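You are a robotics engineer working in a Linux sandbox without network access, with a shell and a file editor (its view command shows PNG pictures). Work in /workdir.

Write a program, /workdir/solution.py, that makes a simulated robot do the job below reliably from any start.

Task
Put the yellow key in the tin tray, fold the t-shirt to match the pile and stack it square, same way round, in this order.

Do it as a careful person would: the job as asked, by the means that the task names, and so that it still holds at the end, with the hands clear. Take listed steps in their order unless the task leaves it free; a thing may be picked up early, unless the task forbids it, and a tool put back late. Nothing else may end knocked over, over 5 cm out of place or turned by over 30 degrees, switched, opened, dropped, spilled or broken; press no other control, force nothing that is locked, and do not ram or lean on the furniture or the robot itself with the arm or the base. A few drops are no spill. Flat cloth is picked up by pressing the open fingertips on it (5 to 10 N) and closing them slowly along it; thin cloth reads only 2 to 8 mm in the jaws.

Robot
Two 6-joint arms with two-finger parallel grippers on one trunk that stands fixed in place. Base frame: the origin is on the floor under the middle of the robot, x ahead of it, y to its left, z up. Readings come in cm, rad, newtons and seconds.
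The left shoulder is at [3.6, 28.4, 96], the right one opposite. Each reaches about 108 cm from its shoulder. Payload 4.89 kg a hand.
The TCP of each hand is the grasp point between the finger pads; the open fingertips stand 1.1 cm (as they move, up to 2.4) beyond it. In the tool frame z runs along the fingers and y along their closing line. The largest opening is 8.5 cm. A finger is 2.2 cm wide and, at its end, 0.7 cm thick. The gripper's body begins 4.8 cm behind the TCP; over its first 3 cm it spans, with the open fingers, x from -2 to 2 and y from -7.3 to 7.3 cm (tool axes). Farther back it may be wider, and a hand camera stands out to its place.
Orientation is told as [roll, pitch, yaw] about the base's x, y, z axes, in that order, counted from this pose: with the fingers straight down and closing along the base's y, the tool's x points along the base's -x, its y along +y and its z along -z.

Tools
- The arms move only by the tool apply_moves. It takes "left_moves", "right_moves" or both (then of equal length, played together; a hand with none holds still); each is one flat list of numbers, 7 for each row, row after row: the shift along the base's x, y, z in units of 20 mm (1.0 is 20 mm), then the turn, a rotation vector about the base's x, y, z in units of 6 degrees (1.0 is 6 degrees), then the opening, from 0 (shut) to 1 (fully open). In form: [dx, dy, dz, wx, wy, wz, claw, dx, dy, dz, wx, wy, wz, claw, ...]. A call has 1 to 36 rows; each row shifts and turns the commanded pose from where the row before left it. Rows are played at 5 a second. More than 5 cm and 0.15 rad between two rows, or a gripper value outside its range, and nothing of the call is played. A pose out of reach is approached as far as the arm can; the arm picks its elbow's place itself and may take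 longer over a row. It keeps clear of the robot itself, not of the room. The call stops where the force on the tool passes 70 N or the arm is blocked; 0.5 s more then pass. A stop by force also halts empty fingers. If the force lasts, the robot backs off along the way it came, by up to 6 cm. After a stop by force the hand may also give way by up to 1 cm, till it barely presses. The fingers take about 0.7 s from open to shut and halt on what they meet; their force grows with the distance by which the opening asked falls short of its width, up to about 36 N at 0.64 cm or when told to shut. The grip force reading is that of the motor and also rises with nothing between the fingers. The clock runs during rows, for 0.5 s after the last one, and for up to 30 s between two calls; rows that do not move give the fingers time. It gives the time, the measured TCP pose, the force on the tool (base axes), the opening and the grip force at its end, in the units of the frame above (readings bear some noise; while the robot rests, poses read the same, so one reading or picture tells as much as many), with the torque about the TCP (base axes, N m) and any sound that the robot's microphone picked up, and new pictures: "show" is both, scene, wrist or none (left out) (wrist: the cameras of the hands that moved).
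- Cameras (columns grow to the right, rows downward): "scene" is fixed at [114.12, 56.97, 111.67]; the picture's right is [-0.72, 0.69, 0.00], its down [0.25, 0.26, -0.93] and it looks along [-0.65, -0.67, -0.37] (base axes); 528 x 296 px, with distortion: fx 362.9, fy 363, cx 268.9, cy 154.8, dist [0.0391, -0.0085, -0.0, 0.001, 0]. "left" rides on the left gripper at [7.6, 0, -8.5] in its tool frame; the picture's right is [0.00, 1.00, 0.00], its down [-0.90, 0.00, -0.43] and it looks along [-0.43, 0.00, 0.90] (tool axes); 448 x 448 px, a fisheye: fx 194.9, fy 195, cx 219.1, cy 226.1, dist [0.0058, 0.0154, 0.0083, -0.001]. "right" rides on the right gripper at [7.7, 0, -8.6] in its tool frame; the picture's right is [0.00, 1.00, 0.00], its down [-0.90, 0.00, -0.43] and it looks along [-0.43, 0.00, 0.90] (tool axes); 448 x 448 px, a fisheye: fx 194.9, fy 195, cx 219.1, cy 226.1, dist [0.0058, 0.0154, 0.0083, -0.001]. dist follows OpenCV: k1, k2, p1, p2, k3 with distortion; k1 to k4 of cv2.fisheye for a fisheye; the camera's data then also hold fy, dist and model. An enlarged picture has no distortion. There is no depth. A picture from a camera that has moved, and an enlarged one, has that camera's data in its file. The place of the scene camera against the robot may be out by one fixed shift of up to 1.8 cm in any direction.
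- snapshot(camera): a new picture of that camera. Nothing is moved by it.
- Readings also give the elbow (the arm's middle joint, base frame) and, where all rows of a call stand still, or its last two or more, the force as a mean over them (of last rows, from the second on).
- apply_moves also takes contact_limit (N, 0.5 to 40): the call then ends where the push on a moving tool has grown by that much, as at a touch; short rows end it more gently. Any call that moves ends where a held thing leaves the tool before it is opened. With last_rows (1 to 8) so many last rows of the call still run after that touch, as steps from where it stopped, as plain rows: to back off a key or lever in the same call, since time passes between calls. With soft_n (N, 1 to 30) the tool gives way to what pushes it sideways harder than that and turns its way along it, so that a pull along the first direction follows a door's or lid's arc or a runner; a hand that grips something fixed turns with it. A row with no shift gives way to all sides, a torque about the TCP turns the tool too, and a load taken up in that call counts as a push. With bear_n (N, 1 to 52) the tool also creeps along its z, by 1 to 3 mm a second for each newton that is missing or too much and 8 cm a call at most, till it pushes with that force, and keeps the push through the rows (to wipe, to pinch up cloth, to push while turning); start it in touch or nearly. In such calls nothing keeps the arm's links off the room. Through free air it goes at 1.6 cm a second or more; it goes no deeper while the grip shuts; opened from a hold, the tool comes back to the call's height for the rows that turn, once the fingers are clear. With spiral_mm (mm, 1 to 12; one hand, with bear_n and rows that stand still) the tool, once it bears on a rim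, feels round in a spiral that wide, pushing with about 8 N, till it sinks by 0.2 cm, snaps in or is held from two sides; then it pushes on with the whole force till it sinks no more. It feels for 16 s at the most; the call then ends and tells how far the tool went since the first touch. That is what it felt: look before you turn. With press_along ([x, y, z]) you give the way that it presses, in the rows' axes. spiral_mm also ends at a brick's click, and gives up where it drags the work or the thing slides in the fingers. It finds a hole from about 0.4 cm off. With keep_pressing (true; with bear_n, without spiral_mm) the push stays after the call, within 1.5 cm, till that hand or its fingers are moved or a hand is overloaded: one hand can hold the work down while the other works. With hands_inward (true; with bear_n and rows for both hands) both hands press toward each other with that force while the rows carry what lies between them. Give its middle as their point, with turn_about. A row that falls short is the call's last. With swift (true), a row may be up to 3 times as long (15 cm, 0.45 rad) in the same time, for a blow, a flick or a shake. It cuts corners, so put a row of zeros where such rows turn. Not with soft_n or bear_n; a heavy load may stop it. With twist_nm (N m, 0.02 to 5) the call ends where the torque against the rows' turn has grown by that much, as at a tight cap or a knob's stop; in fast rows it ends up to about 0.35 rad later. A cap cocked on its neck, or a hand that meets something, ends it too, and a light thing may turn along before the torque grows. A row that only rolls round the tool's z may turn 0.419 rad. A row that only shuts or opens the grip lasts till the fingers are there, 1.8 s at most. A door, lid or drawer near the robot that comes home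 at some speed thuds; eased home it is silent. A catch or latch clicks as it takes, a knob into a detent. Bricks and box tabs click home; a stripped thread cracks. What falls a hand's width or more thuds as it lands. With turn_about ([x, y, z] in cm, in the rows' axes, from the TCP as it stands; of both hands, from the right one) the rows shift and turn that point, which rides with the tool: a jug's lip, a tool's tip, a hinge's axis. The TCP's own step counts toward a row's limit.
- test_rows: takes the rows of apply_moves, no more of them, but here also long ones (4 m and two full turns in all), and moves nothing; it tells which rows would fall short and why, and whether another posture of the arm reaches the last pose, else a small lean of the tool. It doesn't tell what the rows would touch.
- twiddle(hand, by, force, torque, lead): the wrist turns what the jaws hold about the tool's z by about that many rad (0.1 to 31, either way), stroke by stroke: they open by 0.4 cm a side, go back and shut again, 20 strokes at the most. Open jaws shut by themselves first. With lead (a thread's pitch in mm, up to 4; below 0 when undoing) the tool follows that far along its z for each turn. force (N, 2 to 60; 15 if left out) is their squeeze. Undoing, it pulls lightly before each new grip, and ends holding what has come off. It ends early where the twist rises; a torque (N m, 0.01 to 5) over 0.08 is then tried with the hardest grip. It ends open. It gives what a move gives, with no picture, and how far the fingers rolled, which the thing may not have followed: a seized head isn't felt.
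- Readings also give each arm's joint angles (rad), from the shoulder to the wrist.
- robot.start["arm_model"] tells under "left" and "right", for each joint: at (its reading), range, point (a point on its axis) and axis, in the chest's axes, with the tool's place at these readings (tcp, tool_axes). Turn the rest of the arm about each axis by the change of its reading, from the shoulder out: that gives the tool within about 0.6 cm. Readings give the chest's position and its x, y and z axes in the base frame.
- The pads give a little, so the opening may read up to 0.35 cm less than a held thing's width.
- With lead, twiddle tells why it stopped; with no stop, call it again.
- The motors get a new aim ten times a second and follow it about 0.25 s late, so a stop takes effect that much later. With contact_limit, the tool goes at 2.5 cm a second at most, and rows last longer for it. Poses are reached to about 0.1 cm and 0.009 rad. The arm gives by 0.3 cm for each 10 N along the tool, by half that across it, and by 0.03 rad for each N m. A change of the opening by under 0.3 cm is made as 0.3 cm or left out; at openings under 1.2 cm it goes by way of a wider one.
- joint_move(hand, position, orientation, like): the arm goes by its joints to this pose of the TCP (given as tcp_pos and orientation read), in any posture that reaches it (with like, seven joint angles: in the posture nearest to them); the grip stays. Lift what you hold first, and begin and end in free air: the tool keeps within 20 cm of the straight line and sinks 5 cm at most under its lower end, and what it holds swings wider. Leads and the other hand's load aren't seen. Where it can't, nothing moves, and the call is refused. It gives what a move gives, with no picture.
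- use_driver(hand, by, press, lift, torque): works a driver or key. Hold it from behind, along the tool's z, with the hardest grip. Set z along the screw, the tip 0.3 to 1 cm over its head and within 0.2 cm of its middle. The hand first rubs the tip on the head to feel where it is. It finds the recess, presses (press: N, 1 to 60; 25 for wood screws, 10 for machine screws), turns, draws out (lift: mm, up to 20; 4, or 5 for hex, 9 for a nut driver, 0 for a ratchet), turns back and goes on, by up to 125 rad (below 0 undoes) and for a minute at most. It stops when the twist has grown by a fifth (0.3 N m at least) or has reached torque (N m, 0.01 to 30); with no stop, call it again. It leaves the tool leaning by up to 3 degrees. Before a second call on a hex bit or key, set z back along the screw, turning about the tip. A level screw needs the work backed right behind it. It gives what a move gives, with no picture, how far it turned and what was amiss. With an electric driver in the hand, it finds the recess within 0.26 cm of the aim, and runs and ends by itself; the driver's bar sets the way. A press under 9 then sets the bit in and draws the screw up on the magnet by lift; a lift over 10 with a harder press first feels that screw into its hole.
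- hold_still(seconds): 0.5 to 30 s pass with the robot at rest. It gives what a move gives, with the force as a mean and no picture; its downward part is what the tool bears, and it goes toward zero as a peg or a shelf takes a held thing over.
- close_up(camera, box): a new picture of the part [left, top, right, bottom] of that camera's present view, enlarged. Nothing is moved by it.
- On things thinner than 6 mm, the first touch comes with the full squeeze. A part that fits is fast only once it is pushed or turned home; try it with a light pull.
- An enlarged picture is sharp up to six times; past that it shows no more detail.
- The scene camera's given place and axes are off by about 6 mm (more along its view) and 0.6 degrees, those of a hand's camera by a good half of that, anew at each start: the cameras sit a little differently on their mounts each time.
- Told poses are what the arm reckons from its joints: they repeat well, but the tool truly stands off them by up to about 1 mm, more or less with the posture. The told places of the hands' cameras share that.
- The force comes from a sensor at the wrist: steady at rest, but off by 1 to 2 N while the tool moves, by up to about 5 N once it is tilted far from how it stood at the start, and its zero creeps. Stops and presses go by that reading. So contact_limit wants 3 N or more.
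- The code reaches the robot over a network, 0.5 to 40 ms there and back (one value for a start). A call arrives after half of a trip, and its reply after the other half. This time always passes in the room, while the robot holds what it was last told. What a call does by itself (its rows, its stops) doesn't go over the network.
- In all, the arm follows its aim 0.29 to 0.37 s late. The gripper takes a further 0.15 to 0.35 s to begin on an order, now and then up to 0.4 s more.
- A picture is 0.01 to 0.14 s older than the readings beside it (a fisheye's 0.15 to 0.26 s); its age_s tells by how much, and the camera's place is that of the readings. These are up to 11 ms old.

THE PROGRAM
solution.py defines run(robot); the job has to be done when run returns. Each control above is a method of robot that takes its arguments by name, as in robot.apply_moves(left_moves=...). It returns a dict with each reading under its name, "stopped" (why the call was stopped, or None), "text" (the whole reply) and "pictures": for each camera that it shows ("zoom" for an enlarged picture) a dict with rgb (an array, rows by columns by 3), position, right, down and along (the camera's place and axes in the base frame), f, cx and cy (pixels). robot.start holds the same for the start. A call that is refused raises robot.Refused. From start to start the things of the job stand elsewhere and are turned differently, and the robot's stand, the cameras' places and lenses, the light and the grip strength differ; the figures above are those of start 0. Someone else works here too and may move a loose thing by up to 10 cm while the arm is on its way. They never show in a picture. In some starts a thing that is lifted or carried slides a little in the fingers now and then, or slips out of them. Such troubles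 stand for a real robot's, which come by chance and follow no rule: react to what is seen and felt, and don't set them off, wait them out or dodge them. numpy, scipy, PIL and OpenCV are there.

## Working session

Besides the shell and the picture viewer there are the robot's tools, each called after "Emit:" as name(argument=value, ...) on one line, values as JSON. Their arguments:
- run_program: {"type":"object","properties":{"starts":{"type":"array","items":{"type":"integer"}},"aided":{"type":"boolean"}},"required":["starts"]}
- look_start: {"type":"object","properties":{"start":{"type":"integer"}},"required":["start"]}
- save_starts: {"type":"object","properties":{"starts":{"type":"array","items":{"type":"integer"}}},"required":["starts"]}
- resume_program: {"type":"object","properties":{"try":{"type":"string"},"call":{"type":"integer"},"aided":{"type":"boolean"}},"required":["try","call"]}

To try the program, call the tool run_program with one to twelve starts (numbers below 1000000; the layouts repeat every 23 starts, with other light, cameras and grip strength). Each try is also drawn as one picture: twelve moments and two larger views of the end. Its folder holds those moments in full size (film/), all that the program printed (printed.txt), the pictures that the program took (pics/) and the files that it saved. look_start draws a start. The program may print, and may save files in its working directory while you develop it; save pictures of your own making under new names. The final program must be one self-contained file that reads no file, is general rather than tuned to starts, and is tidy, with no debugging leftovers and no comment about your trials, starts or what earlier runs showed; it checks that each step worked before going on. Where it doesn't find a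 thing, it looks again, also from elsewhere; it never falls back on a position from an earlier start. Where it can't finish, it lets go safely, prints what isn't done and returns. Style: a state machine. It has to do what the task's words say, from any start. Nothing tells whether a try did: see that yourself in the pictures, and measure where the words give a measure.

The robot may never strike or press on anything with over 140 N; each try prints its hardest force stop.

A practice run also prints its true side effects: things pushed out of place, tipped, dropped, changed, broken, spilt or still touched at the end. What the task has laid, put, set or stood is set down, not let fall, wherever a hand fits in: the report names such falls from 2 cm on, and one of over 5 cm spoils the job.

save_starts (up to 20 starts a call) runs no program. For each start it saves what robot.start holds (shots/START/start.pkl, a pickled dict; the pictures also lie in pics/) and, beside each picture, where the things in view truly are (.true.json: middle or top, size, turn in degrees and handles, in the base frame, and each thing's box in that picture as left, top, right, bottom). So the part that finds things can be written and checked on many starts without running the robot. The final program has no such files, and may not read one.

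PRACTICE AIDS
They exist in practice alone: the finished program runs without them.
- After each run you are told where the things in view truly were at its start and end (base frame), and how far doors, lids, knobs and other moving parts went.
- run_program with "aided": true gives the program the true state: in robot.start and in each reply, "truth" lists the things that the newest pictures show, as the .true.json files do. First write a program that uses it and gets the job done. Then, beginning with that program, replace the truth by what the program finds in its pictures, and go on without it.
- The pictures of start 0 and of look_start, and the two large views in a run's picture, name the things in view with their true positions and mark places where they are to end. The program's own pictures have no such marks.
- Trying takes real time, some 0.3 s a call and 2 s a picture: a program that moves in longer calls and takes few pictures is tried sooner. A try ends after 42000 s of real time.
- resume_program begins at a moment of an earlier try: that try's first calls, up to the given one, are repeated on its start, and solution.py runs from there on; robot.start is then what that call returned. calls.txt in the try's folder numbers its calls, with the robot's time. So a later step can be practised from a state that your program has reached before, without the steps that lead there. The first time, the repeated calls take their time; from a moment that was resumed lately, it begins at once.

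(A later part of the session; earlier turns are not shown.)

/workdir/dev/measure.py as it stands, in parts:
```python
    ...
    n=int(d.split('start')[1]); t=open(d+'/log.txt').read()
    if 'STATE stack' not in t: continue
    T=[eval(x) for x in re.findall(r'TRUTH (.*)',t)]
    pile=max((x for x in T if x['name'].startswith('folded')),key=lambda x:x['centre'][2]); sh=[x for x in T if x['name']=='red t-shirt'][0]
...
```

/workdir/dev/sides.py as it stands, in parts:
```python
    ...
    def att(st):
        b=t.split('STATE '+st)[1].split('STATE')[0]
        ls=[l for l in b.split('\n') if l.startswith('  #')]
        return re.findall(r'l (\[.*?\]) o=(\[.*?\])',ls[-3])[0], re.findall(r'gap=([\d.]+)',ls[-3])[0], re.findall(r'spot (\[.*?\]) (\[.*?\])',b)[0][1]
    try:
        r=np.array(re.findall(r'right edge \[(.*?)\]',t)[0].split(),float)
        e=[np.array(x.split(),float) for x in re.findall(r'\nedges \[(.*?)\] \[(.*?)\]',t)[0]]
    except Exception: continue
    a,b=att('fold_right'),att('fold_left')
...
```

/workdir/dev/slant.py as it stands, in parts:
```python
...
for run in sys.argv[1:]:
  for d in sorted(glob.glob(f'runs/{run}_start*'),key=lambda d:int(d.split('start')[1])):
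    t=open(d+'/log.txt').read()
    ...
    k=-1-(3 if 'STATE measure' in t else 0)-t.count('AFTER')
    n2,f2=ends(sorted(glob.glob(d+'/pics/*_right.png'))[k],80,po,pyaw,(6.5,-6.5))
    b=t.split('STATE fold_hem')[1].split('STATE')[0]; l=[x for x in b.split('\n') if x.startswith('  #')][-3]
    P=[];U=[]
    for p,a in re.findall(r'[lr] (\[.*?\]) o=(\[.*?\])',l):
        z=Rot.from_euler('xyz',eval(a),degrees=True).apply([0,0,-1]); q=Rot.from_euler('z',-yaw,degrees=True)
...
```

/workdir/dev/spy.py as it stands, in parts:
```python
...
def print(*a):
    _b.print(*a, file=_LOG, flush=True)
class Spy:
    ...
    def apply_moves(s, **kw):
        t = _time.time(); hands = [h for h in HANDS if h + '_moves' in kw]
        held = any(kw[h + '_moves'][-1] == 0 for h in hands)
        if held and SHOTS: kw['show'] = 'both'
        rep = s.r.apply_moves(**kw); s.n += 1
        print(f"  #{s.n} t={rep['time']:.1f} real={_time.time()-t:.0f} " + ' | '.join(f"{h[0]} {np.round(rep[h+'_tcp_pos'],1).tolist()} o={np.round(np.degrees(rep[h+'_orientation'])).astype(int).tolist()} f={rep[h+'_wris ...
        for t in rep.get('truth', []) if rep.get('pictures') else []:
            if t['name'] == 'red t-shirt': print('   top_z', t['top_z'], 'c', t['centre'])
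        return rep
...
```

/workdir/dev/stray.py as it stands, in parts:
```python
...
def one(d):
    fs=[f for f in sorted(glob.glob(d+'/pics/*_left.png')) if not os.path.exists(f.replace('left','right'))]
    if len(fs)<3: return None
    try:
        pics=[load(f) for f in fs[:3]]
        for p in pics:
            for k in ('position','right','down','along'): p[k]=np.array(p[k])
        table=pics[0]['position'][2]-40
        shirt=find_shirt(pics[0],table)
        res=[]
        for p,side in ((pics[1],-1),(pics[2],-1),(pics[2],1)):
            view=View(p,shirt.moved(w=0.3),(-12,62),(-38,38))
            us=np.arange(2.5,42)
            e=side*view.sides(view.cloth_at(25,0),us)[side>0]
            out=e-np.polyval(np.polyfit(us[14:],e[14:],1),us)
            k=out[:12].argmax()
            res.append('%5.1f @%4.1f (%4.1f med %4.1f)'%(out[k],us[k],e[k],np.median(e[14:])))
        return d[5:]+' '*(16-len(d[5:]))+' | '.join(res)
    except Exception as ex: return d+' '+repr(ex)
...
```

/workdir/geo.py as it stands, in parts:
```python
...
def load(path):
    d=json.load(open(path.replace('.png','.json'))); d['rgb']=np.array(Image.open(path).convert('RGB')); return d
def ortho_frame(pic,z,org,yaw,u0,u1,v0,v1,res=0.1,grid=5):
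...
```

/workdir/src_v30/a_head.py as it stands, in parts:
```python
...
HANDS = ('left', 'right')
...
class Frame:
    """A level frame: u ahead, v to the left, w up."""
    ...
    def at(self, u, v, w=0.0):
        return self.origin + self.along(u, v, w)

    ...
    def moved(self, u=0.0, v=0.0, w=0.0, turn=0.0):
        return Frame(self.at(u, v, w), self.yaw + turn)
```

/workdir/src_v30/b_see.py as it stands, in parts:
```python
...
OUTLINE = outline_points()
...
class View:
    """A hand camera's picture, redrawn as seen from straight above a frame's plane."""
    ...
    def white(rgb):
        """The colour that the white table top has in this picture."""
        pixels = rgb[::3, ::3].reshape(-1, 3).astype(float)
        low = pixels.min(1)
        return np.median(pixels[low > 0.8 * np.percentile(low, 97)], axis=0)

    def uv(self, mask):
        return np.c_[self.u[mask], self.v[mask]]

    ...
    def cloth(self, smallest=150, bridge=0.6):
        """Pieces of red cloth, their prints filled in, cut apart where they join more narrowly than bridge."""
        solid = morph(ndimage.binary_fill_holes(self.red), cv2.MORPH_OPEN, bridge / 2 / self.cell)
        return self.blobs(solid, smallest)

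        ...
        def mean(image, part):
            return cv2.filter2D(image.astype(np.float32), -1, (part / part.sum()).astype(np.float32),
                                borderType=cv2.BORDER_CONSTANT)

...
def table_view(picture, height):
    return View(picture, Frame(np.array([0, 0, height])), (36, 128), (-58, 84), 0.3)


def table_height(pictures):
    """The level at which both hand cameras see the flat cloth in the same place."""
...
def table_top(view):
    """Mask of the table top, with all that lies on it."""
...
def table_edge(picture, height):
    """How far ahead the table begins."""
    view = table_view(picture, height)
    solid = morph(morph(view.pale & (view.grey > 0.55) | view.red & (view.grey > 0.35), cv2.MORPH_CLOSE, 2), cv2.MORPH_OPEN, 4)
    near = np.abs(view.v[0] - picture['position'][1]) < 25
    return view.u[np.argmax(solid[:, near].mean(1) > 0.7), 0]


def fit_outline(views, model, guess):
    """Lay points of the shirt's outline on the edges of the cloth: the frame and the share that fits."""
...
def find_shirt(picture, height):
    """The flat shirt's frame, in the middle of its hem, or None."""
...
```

```bash
cd /workdir && cat > dev/t93.py <<'EOF'
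import sys,glob,os,numpy as np
sys.path.insert(0,'/workdir'); os.chdir('/workdir')
from geo import load, Image
exec(''.join(open('src/'+f).read() for f in ('a_head.py','b_see.py')))
def L(f):
    p=load(f)
    for k in ('position','right','down','along'): p[k]=np.array(p[k])
    return p
d='runs/031_start93/pics/'
rows=[]
for n in ('002','004'):
    pics={h:L(d+f'{n}_{h}.png') for h in HANDS}
    z=table_height(pics); print('table',z,'edge',table_edge(pics['left'],z),'white',View.white(pics['left']['rgb']))
    v=table_view(pics['left'],z+0.2); top=table_top(v)
    red=v.red.copy(); v.red&=top
    pcs=v.cloth(900,9); print([p.sum()*0.09 for p in v.cloth(100,9)])
    for piece in pcs[:1]:
        middle=v.frame.at(*v.uv(piece).mean(0))
        print([fit_outline([v],OUTLINE,Frame(middle,yaw).moved(-25.5)) for yaw in (-25,0,25)])
    m=np.dstack([red,top,v.pale])[::-1,::-1].astype(np.uint8)*255
    m=cv2.resize(m,None,fx=448/m.shape[0],fy=448/m.shape[0])
    rows.append(np.hstack([pics['left']['rgb'],pics['right']['rgb'],m]))
Image.fromarray(np.vstack(rows)).save('view/b.png')
EOF
python3 dev/t93.py
```

```text
table 75.7 edge 51.299999999999855 white [183. 182. 159.]
[np.float64(1695.4199999999998), np.float64(480.69)]
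[(Frame(origin=array([58.75222628, 21.09611644, 75.9       ]), yaw=np.float64(-1.113719834415401)), np.float64(0.5151515151515151)), (Frame(origin=array([58.74018616, 21.11179323, 75.9       ]), yaw=np.float64(-1.175171971974383)), np.float64(0.5202020202020202)), (Frame(origin=array([58.73845516, 21.10495463, 75.9       ]), yaw=np.float64(-1.1739560155070672)), np.float64(0.5202020202020202))]
table 76.0 edge 51.59999999999985 white [200. 198. 174.]
[np.float64(1672.74), np.float64(468.81)]
[(Frame(origin=array([58.69527561, 21.37099745, 76.2       ]), yaw=np.float64(-1.351100341496772)), np.float64(0.5)), (Frame(origin=array([58.70282437, 21.31482089, 76.2       ]), yaw=np.float64(-1.2169059970920015)), np.float64(0.494949494949495)), (Frame(origin=array([58.69501704, 21.3239196 , 76.2       ]), yaw=np.float64(-1.242213426993195)), np.float64(0.494949494949495))]
```

View /workdir/view/b.png

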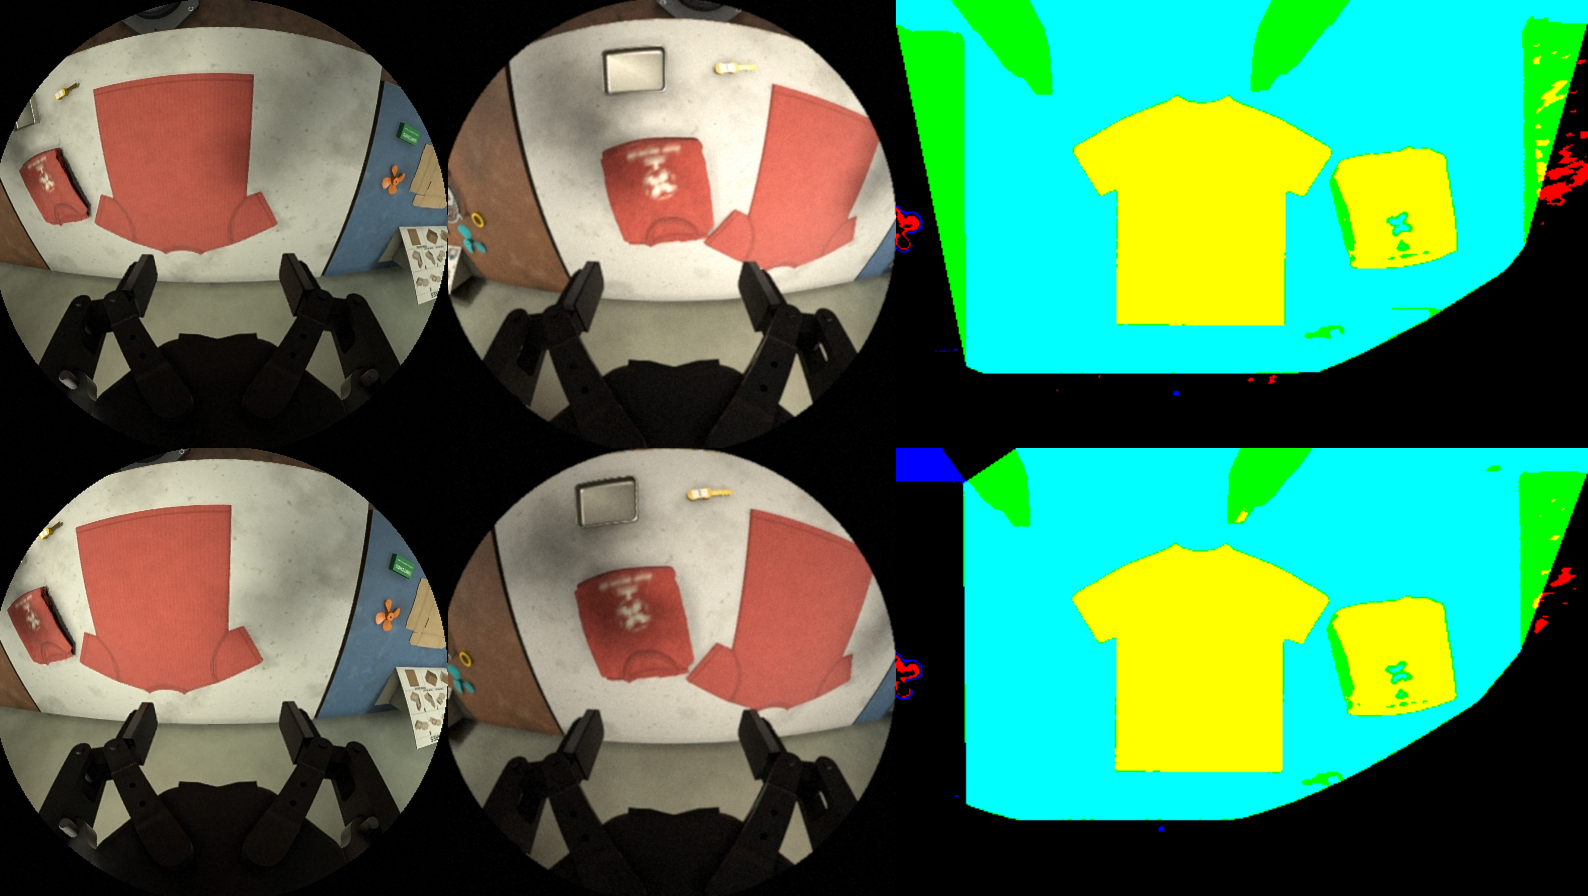

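```bash
cd /workdir && nproc && cat > dev/t_height.py <<'EOF'
import sys,glob,os,numpy as np, pickle
os.environ['OMP_NUM_THREADS']='1'
sys.path.insert(0,'/workdir'); os.chdir('/workdir')
from geo import load, Image
exec(''.join(open('src/'+f).read() for f in ('a_head.py','b_see.py')))
cv2.setNumThreads(1)
from multiprocessing import Pool
def L(f):
    p=load(f)
    for k in ('position','right','down','along'): p[k]=np.array(p[k])
    return p
def one(d):
    fs=[f for f in sorted(glob.glob(d+'/pics/*_left.png'))[1:2] if os.path.exists(f.replace('left','right'))]
    if not fs: return None
    pics={h:L(fs[0].replace('left',h)) for h in HANDS}
    if abs(pics['left']['position'][2]-118)>5: return None
    z=table_height(pics)
    f=find_shirt(pics['left'],74.2) or find_shirt(pics['left'],73.6)
    if f is None: return d,z,None,None
    hs=np.arange(71.5,77.1,0.25); sh=[]
    for h in hs:
        v=table_view(pics['left'],h+0.2); v.red&=table_top(v)
        sh.append(fit_outline([v],OUTLINE,f)[1])
    sh=np.array(sh); good=hs[sh>=sh.max()-0.05]
    return d,z,good.mean(),sh.max(),np.interp(z,hs,sh)
ds=sorted(glob.glob('runs/02[0-9]_start*')+glob.glob('runs/03*_start*'))
with Pool(4) as p: R=[r for r in p.map(one,ds) if r]
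seen={}
for r in R: seen[int(r[0].split('start')[1])]=r
for n in sorted(seen): print(n,np.round([x if x is not None else np.nan for x in seen[n][1:]],2))
EOF
time python3 dev/t_height.py
```

```text
2
0 [74.3 73.   1.   0.7]
1 [74.6  74.    1.    0.95]
2 [75.1 75.   1.   1. ]
3 [74.8  74.62  1.    1.  ]
4 [74.3  74.25  1.    1.  ]
5 [74. 74.  1.  1.]
6 [74.3  74.    1.    0.99]
7 [74.   73.75  1.    1.  ]
8 [73.7  73.25  1.    0.97]
9 [74.9 75.   1.   1. ]
10 [73.7  74.25  1.    0.97]
11 [74.   73.38  1.    0.96]
12 [74.3 74.   1.   1. ]
13 [73.1  74.    1.    0.89]
14 [74.3  74.25  1.    1.  ]
15 [74.   73.62  1.    0.99]
16 [74.   74.25  1.    0.99]
17 [74.3  74.    1.    0.98]
18 [74.6  73.75  1.    0.85]
19 [73.4  74.12  1.    0.92]
20 [74.   74.25  1.    0.98]
21 [74.9  74.5   1.    0.99]
22 [74.6  74.75  1.    1.  ]
23 [73.4  74.    1.    0.93]
24 [74.   73.5   1.    0.96]
25 [74.3  73.25  1.    0.79]
26 [74.6  73.88  1.    0.94]
27 [74.6  74.75  1.    0.99]
28 [73.7  74.12  1.    0.97]
31 [74.3  73.62  1.    0.94]
32 [75.1  74.    1.    0.84]
33 [73.1  74.25  1.    0.71]
34 [74.3  73.88  1.    0.99]
36 [74.   73.5   1.    0.96]
37 [73.1  74.    0.98  0.84]
38 [75.1  74.25  1.    0.81]
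40 [73.7  73.25  1.    0.98]
41 [74.3  74.38  1.    0.98]
45 [74.3  73.75  1.    0.96]
46 [74.9  73.62  1.    0.74]
47 [74.3  73.88  1.    0.98]
49 [74.6  73.75  1.    0.93]
70 [74.   73.88  0.99  0.99]
93 [75.7  73.5   0.99  0.51]
real	1m7.953s
user	2m11.151s
sys	0m2.281s
```

```bash
cd /workdir && sed -i "s/    if 'STATE stack' not in t: continue/    if 'STATE stack' not in t: continue\n    extra=0/" dev/measure.py && python3 dev/measure.py 031; for n in 24 47 31 34 40; do echo == $n; grep -v '^  #\|top_z\|^TRUTH\|^STATE' runs/031_start$n/log.txt | cut -c1-200; done
```

```text
24 {} L [12.2 11.4 10.6] R [-12.1 -12.  -10.8] w 24.5 | true u -10.5 10.5 v -11.7 12.6 c [0.2 0.3] neck [12.5  1.4] top 81.6
27 {} L [10.  10.2 10.6] R [-11.3 -11.2  -9.6] w 22.1 | true u -10.2 10.9 v -11.1 10.0 c [-0.8 -0.1] neck [11.7 -1.7] top 82.5
31 {} L [12.7 11.9 10.9] R [ -9.7 -11.   -9.5] w 23.8 | true u -10.5 12.2 v -9.1 11.5 c [0.4 1.9] neck [12.1  1.9] top 83.6
33 {} L [9.9 9.4 8.8] R [-12.4 -12.4 -11.3] w 22.6 | true u -11.0 10.8 v -11.6 10.6 c [ 0.1 -0.7] neck [12.4 -0.6] top 81.7
34 {} L [13.5 12.1 11.1] R [-10.6 -11.1  -9.6] w 24.6 | true u -9.5 11.6 v -10.2 13.4 c [0.1 1.4] neck [12.   1.4] top 82.9
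36 {} L [10.   9.3  9. ] R [-12.5 -13.8 -13.4] w 23.8 | true u -11.7 10.7 v -12.2 10.3 c [-1.  -1.4] neck [10.5 -0.1] top 82.2
38 {} L [12.4 11.5 11.3] R [-10.5 -11.1  -9.5] w 23.5 | true u -10.6 11.0 v -10.8 12.5 c [-0.6  1.1] neck [11.1  0.3] top 82.5
40 {} L [12.8 11.7 11. ] R [-10.5 -12.2 -11.1] w 25.1 | true u -11.7 9.1 v -11.5 13.0 c [-1.2  0.6] neck [10.8  3.6] top 81.9
41 {} L [12.6 11.5 10.6] R [-12.2 -11.9 -10.8] w 24.8 | true u -11.2 10.8 v -11.5 13.0 c [-0.4  0.1] neck [11.9  1.5] top 82.2
45 {} L [9.8 9.9 9.5] R [-11.  -11.8 -11. ] w 22.3 | true u -12.8 10.2 v -11.7 10.0 c [-1.2 -0.7] neck [11.2 -1.7] top 81.8
47 {} L [13.1 12.1 11.3] R [-10.9 -10.9  -9.3] w 24.1 | true u -10.7 10.4 v -10.9 13.1 c [-0.4  0.8] neck [11.8  1.4] top 82.0
== 24
{}
share 0.82
spot [ 33.  -22.5   0. ] [  0. -14.  -1.] 20.8
rise [0.4]
share 0.69
right edge [-10.7  -9.5  -8.3  -8.7  -9.3  -9.5]
past 5.9 7.0
spot [  6.9 -12.3   0. ] [ 0.  0. -1.] 7.9
rise [0.4]
share 0.76
right edge [-7.9 -8.2 -8.5 -8.8 -9.3 -9.7]
past 0.4 9.0
spot [37.3 26.   0. ] [-0. -2. -2.] 24.5
rise [1.2]
share 0.56
edges [-12.1 -11.6 -10.9 -10.5 -10.4 -10.2] [ 6.2  7.2  8.   9.2 10.2 10.7]
past 0.6 5.0
far 24.4 middle [-0.7 -1.1] neck 23.5 share 1.0
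rise [0.1 0.4]
packet Frame(origin=array([65.16185307, 20.79531917, 74.18264942]), yaw=np.float64(0.189356665930363)) [24.  20.6] pile Frame(origin=array([ 84.64236489, -18.19878443,  77.48264942]), yaw=np.float64(9
held [[-8.5, -8.3, 0.4], [7.7, -8.3, 0.5]] R 8.7 start -11.0 height 24.4 end 8.4
rise [0.1 0.1]
offset 1.2 outline [[-10.6, 12.2], [-11.0, 11.4]]
== 47
{}
share 0.98
spot [ 33.  -22.5   0. ] [  0. -14.  -1.] 20.8
rise [0.4]
share 0.89
right edge [-10.9  -9.5  -8.7  -9.3  -9.7  -9.9]
past 5.6 6.0
spot [  5.7 -12.3   0. ] [ 0.  0. -1.] 7.6
rise [0.4]
share 0.86
right edge [ -8.7  -8.7  -8.8  -9.2  -9.8 -10. ]
past 0.9 3.0
spot [37.3 26.   0. ] [ 0. -2. -1.] 25.2
rise [1.2]
share 0.66
edges [ -9.3  -9.3  -9.2  -9.6 -10.1 -10.3] [ 9.5  9.7  9.8 10.2 10.5 10.7]
past 0.3 3.0
far 23.6 middle [-1.3 -1.6] neck 23.0 share 1.0
rise [0.1 0.4]
packet Frame(origin=array([65.35797545, 19.78455886, 74.10266942]), yaw=np.float64(-0.6169156111142491)) [24.  20.8] pile Frame(origin=array([ 84.26986063, -17.64994857,  77.40266942]), yaw=np.float64
held [[-8.5, -8.3, 0.6], [7.6, -8.1, 0.4]] R 9.0 start -11.0 height 24.4 end 8.4
rise [0.1 0.1]
offset 1.1 outline [[-10.6, 11.6], [-10.4, 11.6]]
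== 31
{}
share 0.94
spot [ 37.3 -26.    0. ] [  0. -20.  -4.] 27.8
rise [1.]
share 0.74
right edge [-8.5 -8.6 -8.7 -8.8 -9.1 -9.3]
past 0.5 3.0
spot [37.3 26.   0. ] [ -0. -16.  -5.] 24.7
rise [1.]
share 0.56
edges [-9.3 -9.1 -8.7 -8.5 -8.6 -8.7] [ 9.9 10.3 10.5 10.9 11.4 11.5]
past 0.6 3.0
far 24.1 middle [0.3 0.2] neck 23.3 share 1.0
rise [0.1 1.4]
packet Frame(origin=array([70.19829718, 33.80286815, 74.18255942]), yaw=np.float64(-0.1027816351601197)) [24.4 20.2] pile Frame(origin=array([89.77417952, -9.42796497, 77.48255942]), yaw=np.float64(-1
held [[-8.7, -8.6, 0.6], [7.3, -7.8, 0.9]] R 8.7 start -11.0 height 24.4 end 8.4
rise [0.1 0.1]
offset 2.6 outline [[-10.6, 12.8], [-9.2, 11.8]]
see_stack: the shirt does not lie square on the pile
TROUBLE Trouble('the shirt does not lie square on the pile')
offset 2.9 outline [[-9.2, 12.8], [-8.6, 12.0]]
see_stack: the shirt does not lie square on the pile
TROUBLE Trouble('the shirt does not lie square on the pile')
offset 2.6 outline [[-10.2, 12.7], [-10.0, 11.6]]
see_stack: the shirt does not lie square on the pile
TROUBLE Trouble('the shirt does not lie square on the pile')
offset 2.8 outline [[-11.2, 12.6], [-8.6, 12.0]]
see_stack: the shirt does not lie square on the pile
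TROUBLE Trouble('the shirt does not lie square on the pile')
offset 3.0 outline [[-8.6, 12.8], [-9.0, 11.8]]
see_stack: the shirt does not lie square on the pile
TROUBLE Trouble('the shirt does not lie square on the pile')
offset 2.6 outline [[-10.8, 12.6], [-9.8, 11.6]]
see_stack: the shirt does not lie square on the pile
TROUBLE Trouble('the shirt does not lie square on the pile')
Not done: stack it square on the pile
== 34
{}
share 0.98
spot [ 37.3 -26.    0. ] [  0. -10.  -2.] 27.8
rise [0.4]
share 0.96
right edge [-8.9 -8.8 -8.9 -9.1 -9.6 -9.8]
past 0.7 3.0
spot [37.3 26.   0. ] [ 0.  0. -3.] 25.2
rise [0.7]
share 0.59
edges [-10.  -10.   -9.8  -9.8 -10.2 -10.2] [ 9.   9.4  9.4 10.  10.4 10.4]
past 0.4 7.0
far 24.9 middle [0.3 0.4] neck 24.2 share 1.0
rise [0.1 0.8]
packet Frame(origin=array([64.78127797, 28.85326932, 74.13932417]), yaw=np.float64(1.4273086390608567)) [24.4 20.6] pile Frame(origin=array([ 85.0726359 , -17.59118741,  77.43932417]), yaw=np.float64(
held [[-8.7, -8.4, 0.5], [7.4, -8.0, 0.7]] R 9.0 start -11.0 height 24.4 end 8.4
rise [0.1 0.1]
offset 2.1 outline [[-10.6, 11.6], [-9.6, 12.2]]
== 40
{}
share 0.77
spot [ 37.3 -26.    0. ] [  0. -20.  -9.] 27.8
rise [0.4]
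share 0.75
right edge [-8.2 -8.3 -8.4 -8.3 -8.6 -8.7]
past 0.2 13.0
spot [37.3 26.   0. ] [ 0.  0. -5.] 24.0
rise [0.9]
share 0.5
edges [-8.9 -8.9 -8.7 -8.5 -8.7 -8.7] [ 9.9 10.1 10.5 11.1 11.5 11.7]
past 0.6 3.0
far 23.9 middle [-0.   0.1] neck 23.2 share 1.0
rise [0.1 0.5]
packet Frame(origin=array([66.0271782 , 20.00518242, 74.18260942]), yaw=np.float64(2.6505594296617083)) [23.6 20.4] pile Frame(origin=array([ 93.34778993, -27.44804504,  77.48260942]), yaw=np.float64(
held [[-8.3, -8.2, 0.5], [7.8, -7.8, 0.6]] R 8.3 start -6.75 height 26.9 end 8.4
rise [0.1 0.1]
offset 1.8 outline [[-12.0, 10.8], [-11.0, 12.0]]
```

View /workdir/view/a.png

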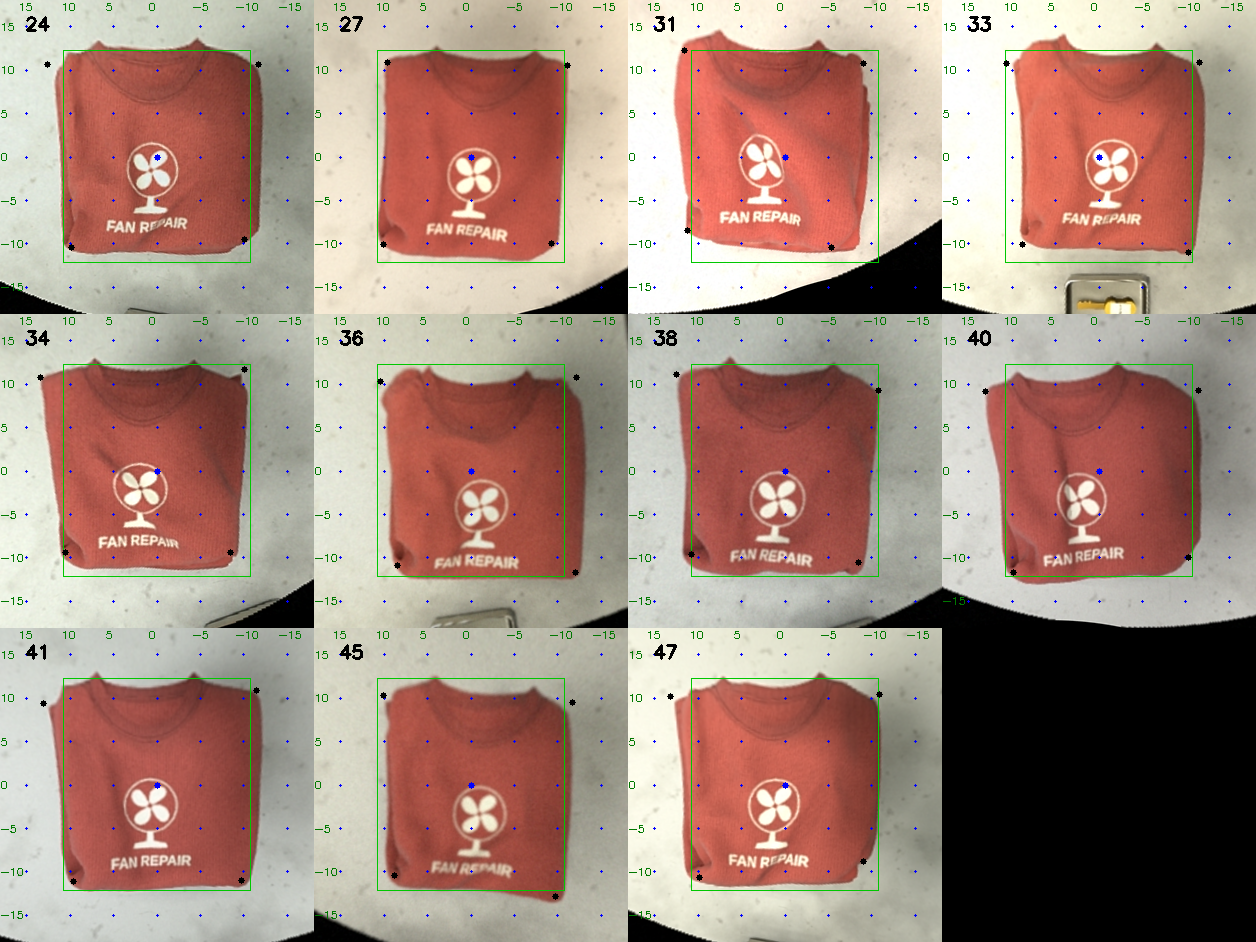

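```bash
cd /workdir && cat > dev/table.py <<'EOF'
import sys, glob, re, numpy as np, cv2, pickle
sys.path.insert(0,'/workdir')
from geo import *
from scipy import ndimage
rows=[]
for run in sys.argv[1:]:
  for d in sorted(glob.glob(f'runs/{run}_start*'),key=lambda d:int(d.split('start')[1])):
    n=int(d.split('start')[1]); t=open(d+'/log.txt').read()
    if 'STATE stack' not in t: continue
    T=[eval(x) for x in re.findall(r'TRUTH (.*)',t)]
    pile=max((x for x in T if x['name'].startswith('folded')),key=lambda x:x['centre'][2]); sh=[x for x in T if x['name']=='red t-shirt'][0]
    yaw=pile['yaw']+90; c,s=np.cos(np.radians(yaw)),np.sin(np.radians(yaw))
    loc=lambda p:(np.array(p)[...,:2]-pile['centre'][:2])@np.array([[c,-s],[s,c]])
    k=loc(sh['corners']); far=k[np.argsort(k[:,0])[2:]]; near=k[np.argsort(k[:,0])[:2]]
    b=t.split('STATE stack')[-1].split('STATE')[0]; ls=[l for l in b.split('\n') if l.startswith('  #')]
    held=eval(re.findall(r'held (\[\[.*?\]\])',b)[0]); R=float(re.findall(r' R ([\d.]+)',b)[0])
    lay=ls[-4]; o=re.findall(r'o=(\[.*?\])',lay); g=re.findall(r'gap=([\d.]+)',lay)
    e=[np.array(x.split(),float) for x in re.findall(r'\nedges \[(.*?)\] \[(.*?)\]',t)[-1]]; w=e[1]-e[0]
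    pk=re.findall(r'\) \[(.*?)\] pile',t)[-1].split()
    off=float(re.findall(r'offset (\S+)',t)[0])
    r=dict(n=f'{run}/{n}',lay=n%23,yaw=yaw,R=R,w0=w[0],w5=w[5],pw=float(pk[1]),hl=held[0][1],hr=held[1][1],gl=float(g[0]),gr=float(g[1]),ol=eval(o[0]),orr=eval(o[1]),
           FL=far[:,1].max(),FR=far[:,1].min(),NL=near[:,1].max(),NR=near[:,1].min(),off=off,top=sh['top_z'],end=float(re.findall(r'end ([\d.]+)',b)[0]))
    rows.append(r)
rows.sort(key=lambda r:r['FL']-r['end'])
for r in rows: print('%-7s L%-2d yaw %3d R %4.1f strip %4.1f %4.1f pk %4.1f held %4.1f %4.1f gap %.2f %.2f'%tuple(r[k] for k in 'n lay yaw R w0 w5 pw hl hr gl gr'.split()),'%-16s'%str(r['orr']).replace(' ',''),'end %.1f FL %4.1f FR %5.1f NL %4.1f NR %5.1f off %4.1f'%tuple(r[k] for k in 'end FL FR NL NR off'.split()),'W %.1f'%(r['FL']-r['FR']),r['top'])
pickle.dump(rows,open('/tmp/rows.pkl','wb'))
EOF
python3 dev/table.py 028 029 030 031
```

```text
029/3   L3  yaw -10 R 10.4 strip 19.6 20.6 pk 21.0 held -8.6 -8.2 gap 0.64 0.51 [1,-25,-19]      end 8.4 FL  6.5 FR -11.1 NL  9.4 NR  -7.5 off -0.8 W 17.6 82.6
030/26  L3  yaw -10 R 10.0 strip 19.8 20.4 pk 20.6 held -8.5 -8.0 gap 0.64 0.60 [1,-25,-18]      end 8.4 FL  9.0 FR -11.3 NL 10.1 NR  -8.3 off -1.3 W 20.3 82.4
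028/1   L1  yaw  10 R  8.7 strip 16.8 19.4 pk 19.4 held -7.7 -7.3 gap 0.63 0.53 [-24,-10,9]      end 7.6 FL  8.6 FR -11.9 NL  8.8 NR  -7.6 off -0.3 W 20.5 82.7
028/2   L2  yaw -11 R 10.8 strip 19.0 21.2 pk 21.2 held -8.9 -8.4 gap 0.44 0.44 [-11,-15,-14]    end 8.6 FL  9.6 FR  -9.9 NL  8.8 NR  -6.8 off -1.6 W 19.5 82.6
030/37  L14 yaw  17 R  9.9 strip 19.4 20.6 pk 21.4 held -9.2 -8.3 gap 0.43 0.56 [-16,-22,13]     end 8.4 FL  9.5 FR -11.7 NL  9.5 NR -10.1 off -0.5 W 21.3 81.6
031/27  L4  yaw -17 R 10.2 strip 18.8 20.4 pk 20.4 held -8.6 -7.8 gap 0.51 0.49 [-9,-25,-23]     end 8.4 FL  9.6 FR -11.1 NL 10.0 NR  -9.3 off -0.1 W 20.7 82.5
029/0   L0  yaw  -2 R  9.1 strip 17.6 18.8 pk 19.0 held -7.8 -7.1 gap 0.45 0.38 [-4,-25,-10]     end 8.4 FL  9.8 FR -11.0 NL  9.2 NR  -9.1 off -0.0 W 20.8 81.9
030/36  L13 yaw  -8 R  8.9 strip 19.4 21.2 pk 21.4 held -9.2 -8.3 gap 0.63 0.63 [-11,-20,-13]    end 8.4 FL  9.8 FR -12.4 NL  8.3 NR  -9.9 off -0.8 W 22.3 82.4
031/45  L22 yaw  13 R  9.0 strip 18.4 19.5 pk 19.6 held -8.5 -7.5 gap 0.57 0.49 [-35,0,13]       end 8.4 FL 10.0 FR -11.7 NL  8.8 NR  -9.8 off -0.7 W 21.7 81.8
028/14  L14 yaw  17 R 10.2 strip 20.8 20.8 pk 21.0 held -9.2 -8.0 gap 0.47 0.65 [-11,-19,13]     end 8.3 FL  9.9 FR -11.3 NL  8.8 NR -10.6 off -1.4 W 21.2 82.1
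030/25  L2  yaw -11 R  9.2 strip 18.8 20.0 pk 19.8 held -8.4 -7.5 gap 0.70 0.48 [-14,-20,-15]    end 8.4 FL 10.1 FR -11.0 NL  9.3 NR  -9.2 off -0.7 W 21.1 82.9
029/2   L2  yaw -11 R 10.7 strip 19.4 21.0 pk 21.0 held -9.0 -8.2 gap 0.44 0.44 [-11,-15,-14]    end 8.4 FL 10.1 FR -10.7 NL  8.9 NR  -8.1 off -1.7 W 20.8 82.0
031/36  L13 yaw  -8 R  9.1 strip 19.6 20.0 pk 20.4 held -8.8 -7.9 gap 0.60 0.72 [-14,-25,-13]    end 8.4 FL 10.3 FR -12.2 NL  8.4 NR -12.1 off -0.5 W 22.6 82.2
030/47  L1  yaw  10 R  9.8 strip 20.6 20.6 pk 20.6 held -8.1 -8.7 gap 0.66 0.43 [-20,-10,8]      end 8.4 FL 10.5 FR -11.1 NL  9.6 NR  -7.7 off  0.3 W 21.5 82.8
030/49  L3  yaw -10 R  9.4 strip 19.0 20.6 pk 20.6 held -8.3 -7.8 gap 0.75 0.64 [0,-25,-19]      end 8.4 FL 10.5 FR -10.8 NL 10.0 NR -10.1 off  0.4 W 21.3 81.7
031/33  L10 yaw   0 R  9.2 strip 19.6 20.6 pk 20.8 held -8.7 -8.1 gap 0.70 0.70 [-23,-16,-1]     end 8.4 FL 10.6 FR -11.6 NL  8.7 NR -10.4 off -0.4 W 22.2 81.7
029/16  L16 yaw  14 R  9.3 strip 19.5 20.7 pk 21.2 held -8.7 -8.2 gap 0.44 0.68 [-35,0,14]       end 8.4 FL 10.8 FR -11.6 NL  8.9 NR  -9.3 off -0.3 W 22.4 82.2
028/20  L20 yaw -24 R 11.1 strip 19.4 20.6 pk 20.4 held -8.6 -7.7 gap 0.44 0.48 [0,-23,-32]      end 8.6 FL 11.0 FR  -9.8 NL  9.9 NR  -6.7 off -0.3 W 20.8 82.7
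028/6   L6  yaw  -2 R 10.1 strip 19.6 20.4 pk 20.4 held -8.6 -7.9 gap 0.63 0.71 [-13,-23,-7]     end 8.3 FL 10.8 FR -11.1 NL  9.0 NR  -9.5 off -1.5 W 21.9 82.0
028/9   L9  yaw -18 R 10.5 strip 20.4 21.2 pk 21.6 held -9.3 -8.4 gap 0.59 0.73 [5,-23,-27]      end 8.5 FL 11.0 FR -10.9 NL  9.9 NR  -8.1 off  0.2 W 21.9 82.4
029/6   L6  yaw  -2 R  9.8 strip 19.4 20.2 pk 20.4 held -8.6 -7.7 gap 0.63 0.80 [-13,-23,-7]     end 8.4 FL 11.2 FR -10.6 NL  9.7 NR  -8.0 off  0.0 W 21.8 81.6
028/19  L19 yaw   4 R 10.1 strip 20.8 21.8 pk 21.8 held -9.4 -8.5 gap 0.76 0.72 [-24,-17,2]      end 8.1 FL 11.0 FR -11.0 NL  9.4 NR  -9.1 off -0.8 W 22.0 81.7
029/18  L18 yaw  -1 R  9.3 strip 19.0 19.8 pk 19.8 held -8.3 -7.5 gap 0.63 0.69 [-14,-15,-3]     end 8.4 FL 11.4 FR -12.3 NL  9.7 NR -12.4 off  0.0 W 23.7 81.7
031/31  L8  yaw -16 R  8.7 strip 19.2 20.2 pk 20.2 held -8.6 -7.8 gap 0.64 0.48 [24,-25,-30]     end 8.4 FL 11.5 FR  -9.1 NL 11.2 NR  -5.4 off  2.6 W 20.6 83.6
030/32  L9  yaw -18 R 10.1 strip 19.4 20.2 pk 21.0 held -8.8 -8.0 gap 0.65 0.65 [3,-28,-28]      end 8.4 FL 11.6 FR -10.4 NL  9.7 NR  -8.2 off  0.6 W 22.0 82.4
029/7   L7  yaw   6 R  8.9 strip 19.0 21.2 pk 21.2 held -8.6 -8.4 gap 0.61 0.76 [-28,-13,5]      end 8.4 FL 11.6 FR -11.4 NL 10.0 NR  -9.9 off -0.1 W 23.0 82.3
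029/1   L1  yaw  10 R  9.1 strip 21.1 19.7 pk 21.4 held -8.3 -9.6 gap 0.49 0.43 [-29,-13,9]      end 8.4 FL 11.6 FR -10.6 NL  9.6 NR  -8.2 off  0.3 W 22.2 82.2
030/23  L0  yaw  -2 R  9.2 strip 19.6 21.2 pk 21.2 held -9.0 -8.2 gap 0.59 0.73 [-8,-26,-9]      end 8.4 FL 11.7 FR -10.9 NL  8.4 NR -10.6 off -1.3 W 22.6 81.5
030/28  L5  yaw -13 R  9.8 strip 18.8 20.6 pk 20.6 held -9.0 -7.9 gap 0.64 0.39 [19,-29,-30]     end 8.4 FL 11.7 FR -10.1 NL 10.7 NR  -8.2 off  1.7 W 21.7 82.6
028/13  L13 yaw  -8 R  9.1 strip 20.2 21.1 pk 21.4 held -9.0 -8.2 gap 0.69 0.69 [-14,-25,-13]    end 7.6 FL 10.9 FR -11.4 NL  9.1 NR -12.1 off -0.3 W 22.3 81.9
029/17  L17 yaw   6 R  8.9 strip 19.4 20.8 pk 21.0 held -8.3 -8.1 gap 0.68 0.68 [-12,-18,2]      end 8.4 FL 11.8 FR -12.1 NL 10.0 NR -10.4 off  0.5 W 23.9 81.7
029/12  L12 yaw  10 R  9.0 strip 19.0 21.2 pk 21.0 held -8.4 -8.2 gap 0.73 0.76 [-21,-14,8]      end 8.4 FL 11.9 FR -10.9 NL 10.1 NR -10.0 off  1.2 W 22.9 81.9
030/70  L1  yaw  10 R  9.5 strip 19.8 20.5 pk 20.4 held -8.2 -8.4 gap 0.71 0.63 [-21,-11,9]      end 8.4 FL 12.1 FR -11.1 NL  9.6 NR  -8.5 off  0.2 W 23.2 82.0
030/46  L0  yaw  -2 R  8.8 strip 19.0 20.8 pk 20.6 held -8.6 -8.0 gap 0.68 0.68 [-5,-22,-8]      end 8.4 FL 12.3 FR -10.7 NL 11.0 NR -10.4 off  1.3 W 23.0 81.9
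029/21  L21 yaw  10 R  9.7 strip 19.2 21.0 pk 21.0 held -8.9 -8.1 gap 0.62 0.74 [-17,-15,8]      end 8.4 FL 12.3 FR -10.6 NL  9.8 NR -10.0 off  0.4 W 22.9 83.0
030/24  L1  yaw  10 R  9.5 strip 21.1 20.5 pk 21.3 held -8.8 -9.4 gap 0.68 0.44 [-29,-13,9]      end 8.4 FL 12.4 FR -11.8 NL 10.2 NR  -8.9 off -0.3 W 24.2 82.2
031/38  L15 yaw -17 R  9.6 strip 18.4 20.4 pk 20.4 held -8.4 -7.6 gap 0.45 0.67 [-9,-25,-23]     end 8.4 FL 12.5 FR -10.8 NL 10.6 NR  -8.6 off  0.8 W 23.3 82.5
031/24  L1  yaw  10 R  8.7 strip 18.3 20.9 pk 20.6 held -8.3 -8.3 gap 0.68 0.77 [-21,-15,8]      end 8.4 FL 12.6 FR -11.7 NL  9.8 NR -10.1 off  1.2 W 24.3 81.6
028/18  L18 yaw  -1 R  9.6 strip 19.0 20.0 pk 19.8 held -8.1 -7.5 gap 0.72 0.93 [-19,-15,-3]     end 8.0 FL 12.4 FR -12.6 NL  9.0 NR -12.4 off -0.6 W 25.0 81.9
028/7   L7  yaw   6 R  9.6 strip 20.2 21.1 pk 21.2 held -9.0 -8.2 gap 0.65 0.80 [-28,-13,5]      end 8.0 FL 12.4 FR -12.0 NL  9.2 NR -10.1 off -0.5 W 24.4 81.8
031/41  L18 yaw  -1 R  9.4 strip 19.6 20.6 pk 21.0 held -8.7 -7.8 gap 0.61 0.87 [-14,-15,-5]     end 8.4 FL 13.0 FR -11.5 NL  9.5 NR  -9.8 off  0.9 W 24.5 82.2
031/40  L17 yaw   6 R  8.3 strip 18.8 20.4 pk 20.4 held -8.2 -7.8 gap 0.68 0.99 [-8,-18,2]       end 8.4 FL 13.0 FR -11.5 NL  9.8 NR -10.3 off  1.8 W 24.5 81.9
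028/21  L21 yaw  10 R 10.4 strip 20.0 21.6 pk 21.8 held -8.8 -8.6 gap 0.62 0.90 [-18,-15,8]      end 8.2 FL 12.9 FR -10.5 NL 10.0 NR  -9.1 off  0.4 W 23.3 81.7
031/47  L1  yaw  10 R  9.0 strip 18.8 21.0 pk 20.8 held -8.3 -8.1 gap 0.62 0.70 [-25,-14,8]      end 8.4 FL 13.1 FR -10.9 NL  9.8 NR  -9.1 off  1.1 W 24.0 82.0
031/34  L11 yaw -20 R  9.0 strip 19.0 20.6 pk 20.6 held -8.4 -8.0 gap 0.67 0.88 [-2,-26,-27]     end 8.4 FL 13.4 FR -10.2 NL 10.5 NR  -8.5 off  2.1 W 23.5 82.9
```

```bash
cd /workdir && cat > dev/corner.py <<'EOF'
import sys, glob, re, numpy as np, cv2, os
sys.path.insert(0,'/workdir')
from geo import *
cols=[]
for name in sys.argv[1:]:
    d='runs/'+name; t=open(d+'/log.txt').read()
    T=[eval(x) for x in re.findall(r'TRUTH (.*)',t)]
    pile=max((x for x in T if x['name'].startswith('folded')),key=lambda x:x['centre'][2]); yaw=pile['yaw']+90
    m=re.findall(r'packet Frame\(origin=array\(\[(.*?)\]\), yaw=np.float64\((.*?)\)\)',t)[-1]
    po=np.array(m[0].split(','),float); py=float(m[1])
    f=sorted(glob.glob(d+'/pics/*_left.png'))[-1]
    a=np.ascontiguousarray(ortho_frame(load(f),75.3,po,py,-15,15,-15,15,0.08))
    f=sorted(glob.glob(d+'/pics/*_right.png'))[-3]
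    b=np.ascontiguousarray(ortho_frame(load(f),79.3,pile['centre'],yaw,-15,15,-13,17,0.08))
    def enh(x):
        g=x.astype(np.float32); bl=cv2.GaussianBlur(g,(0,0),12); return np.clip(g+1.3*(g-bl),0,255).astype(np.uint8)
    a,b=enh(a),enh(b)
    cv2.putText(a,name,(25,30),0,0.6,(0,0,0),2)
    cols.append(np.vstack([a,b]))
h=len(cols)//2
Image.fromarray(np.vstack([np.hstack(cols[:h]),np.hstack(cols[h:])])).save('view/b.png')
EOF
python3 dev/corner.py 031_start24 031_start34 031_start40 031_start41 031_start27 031_start45 031_start33 031_start31
```

```text
(no output)
```

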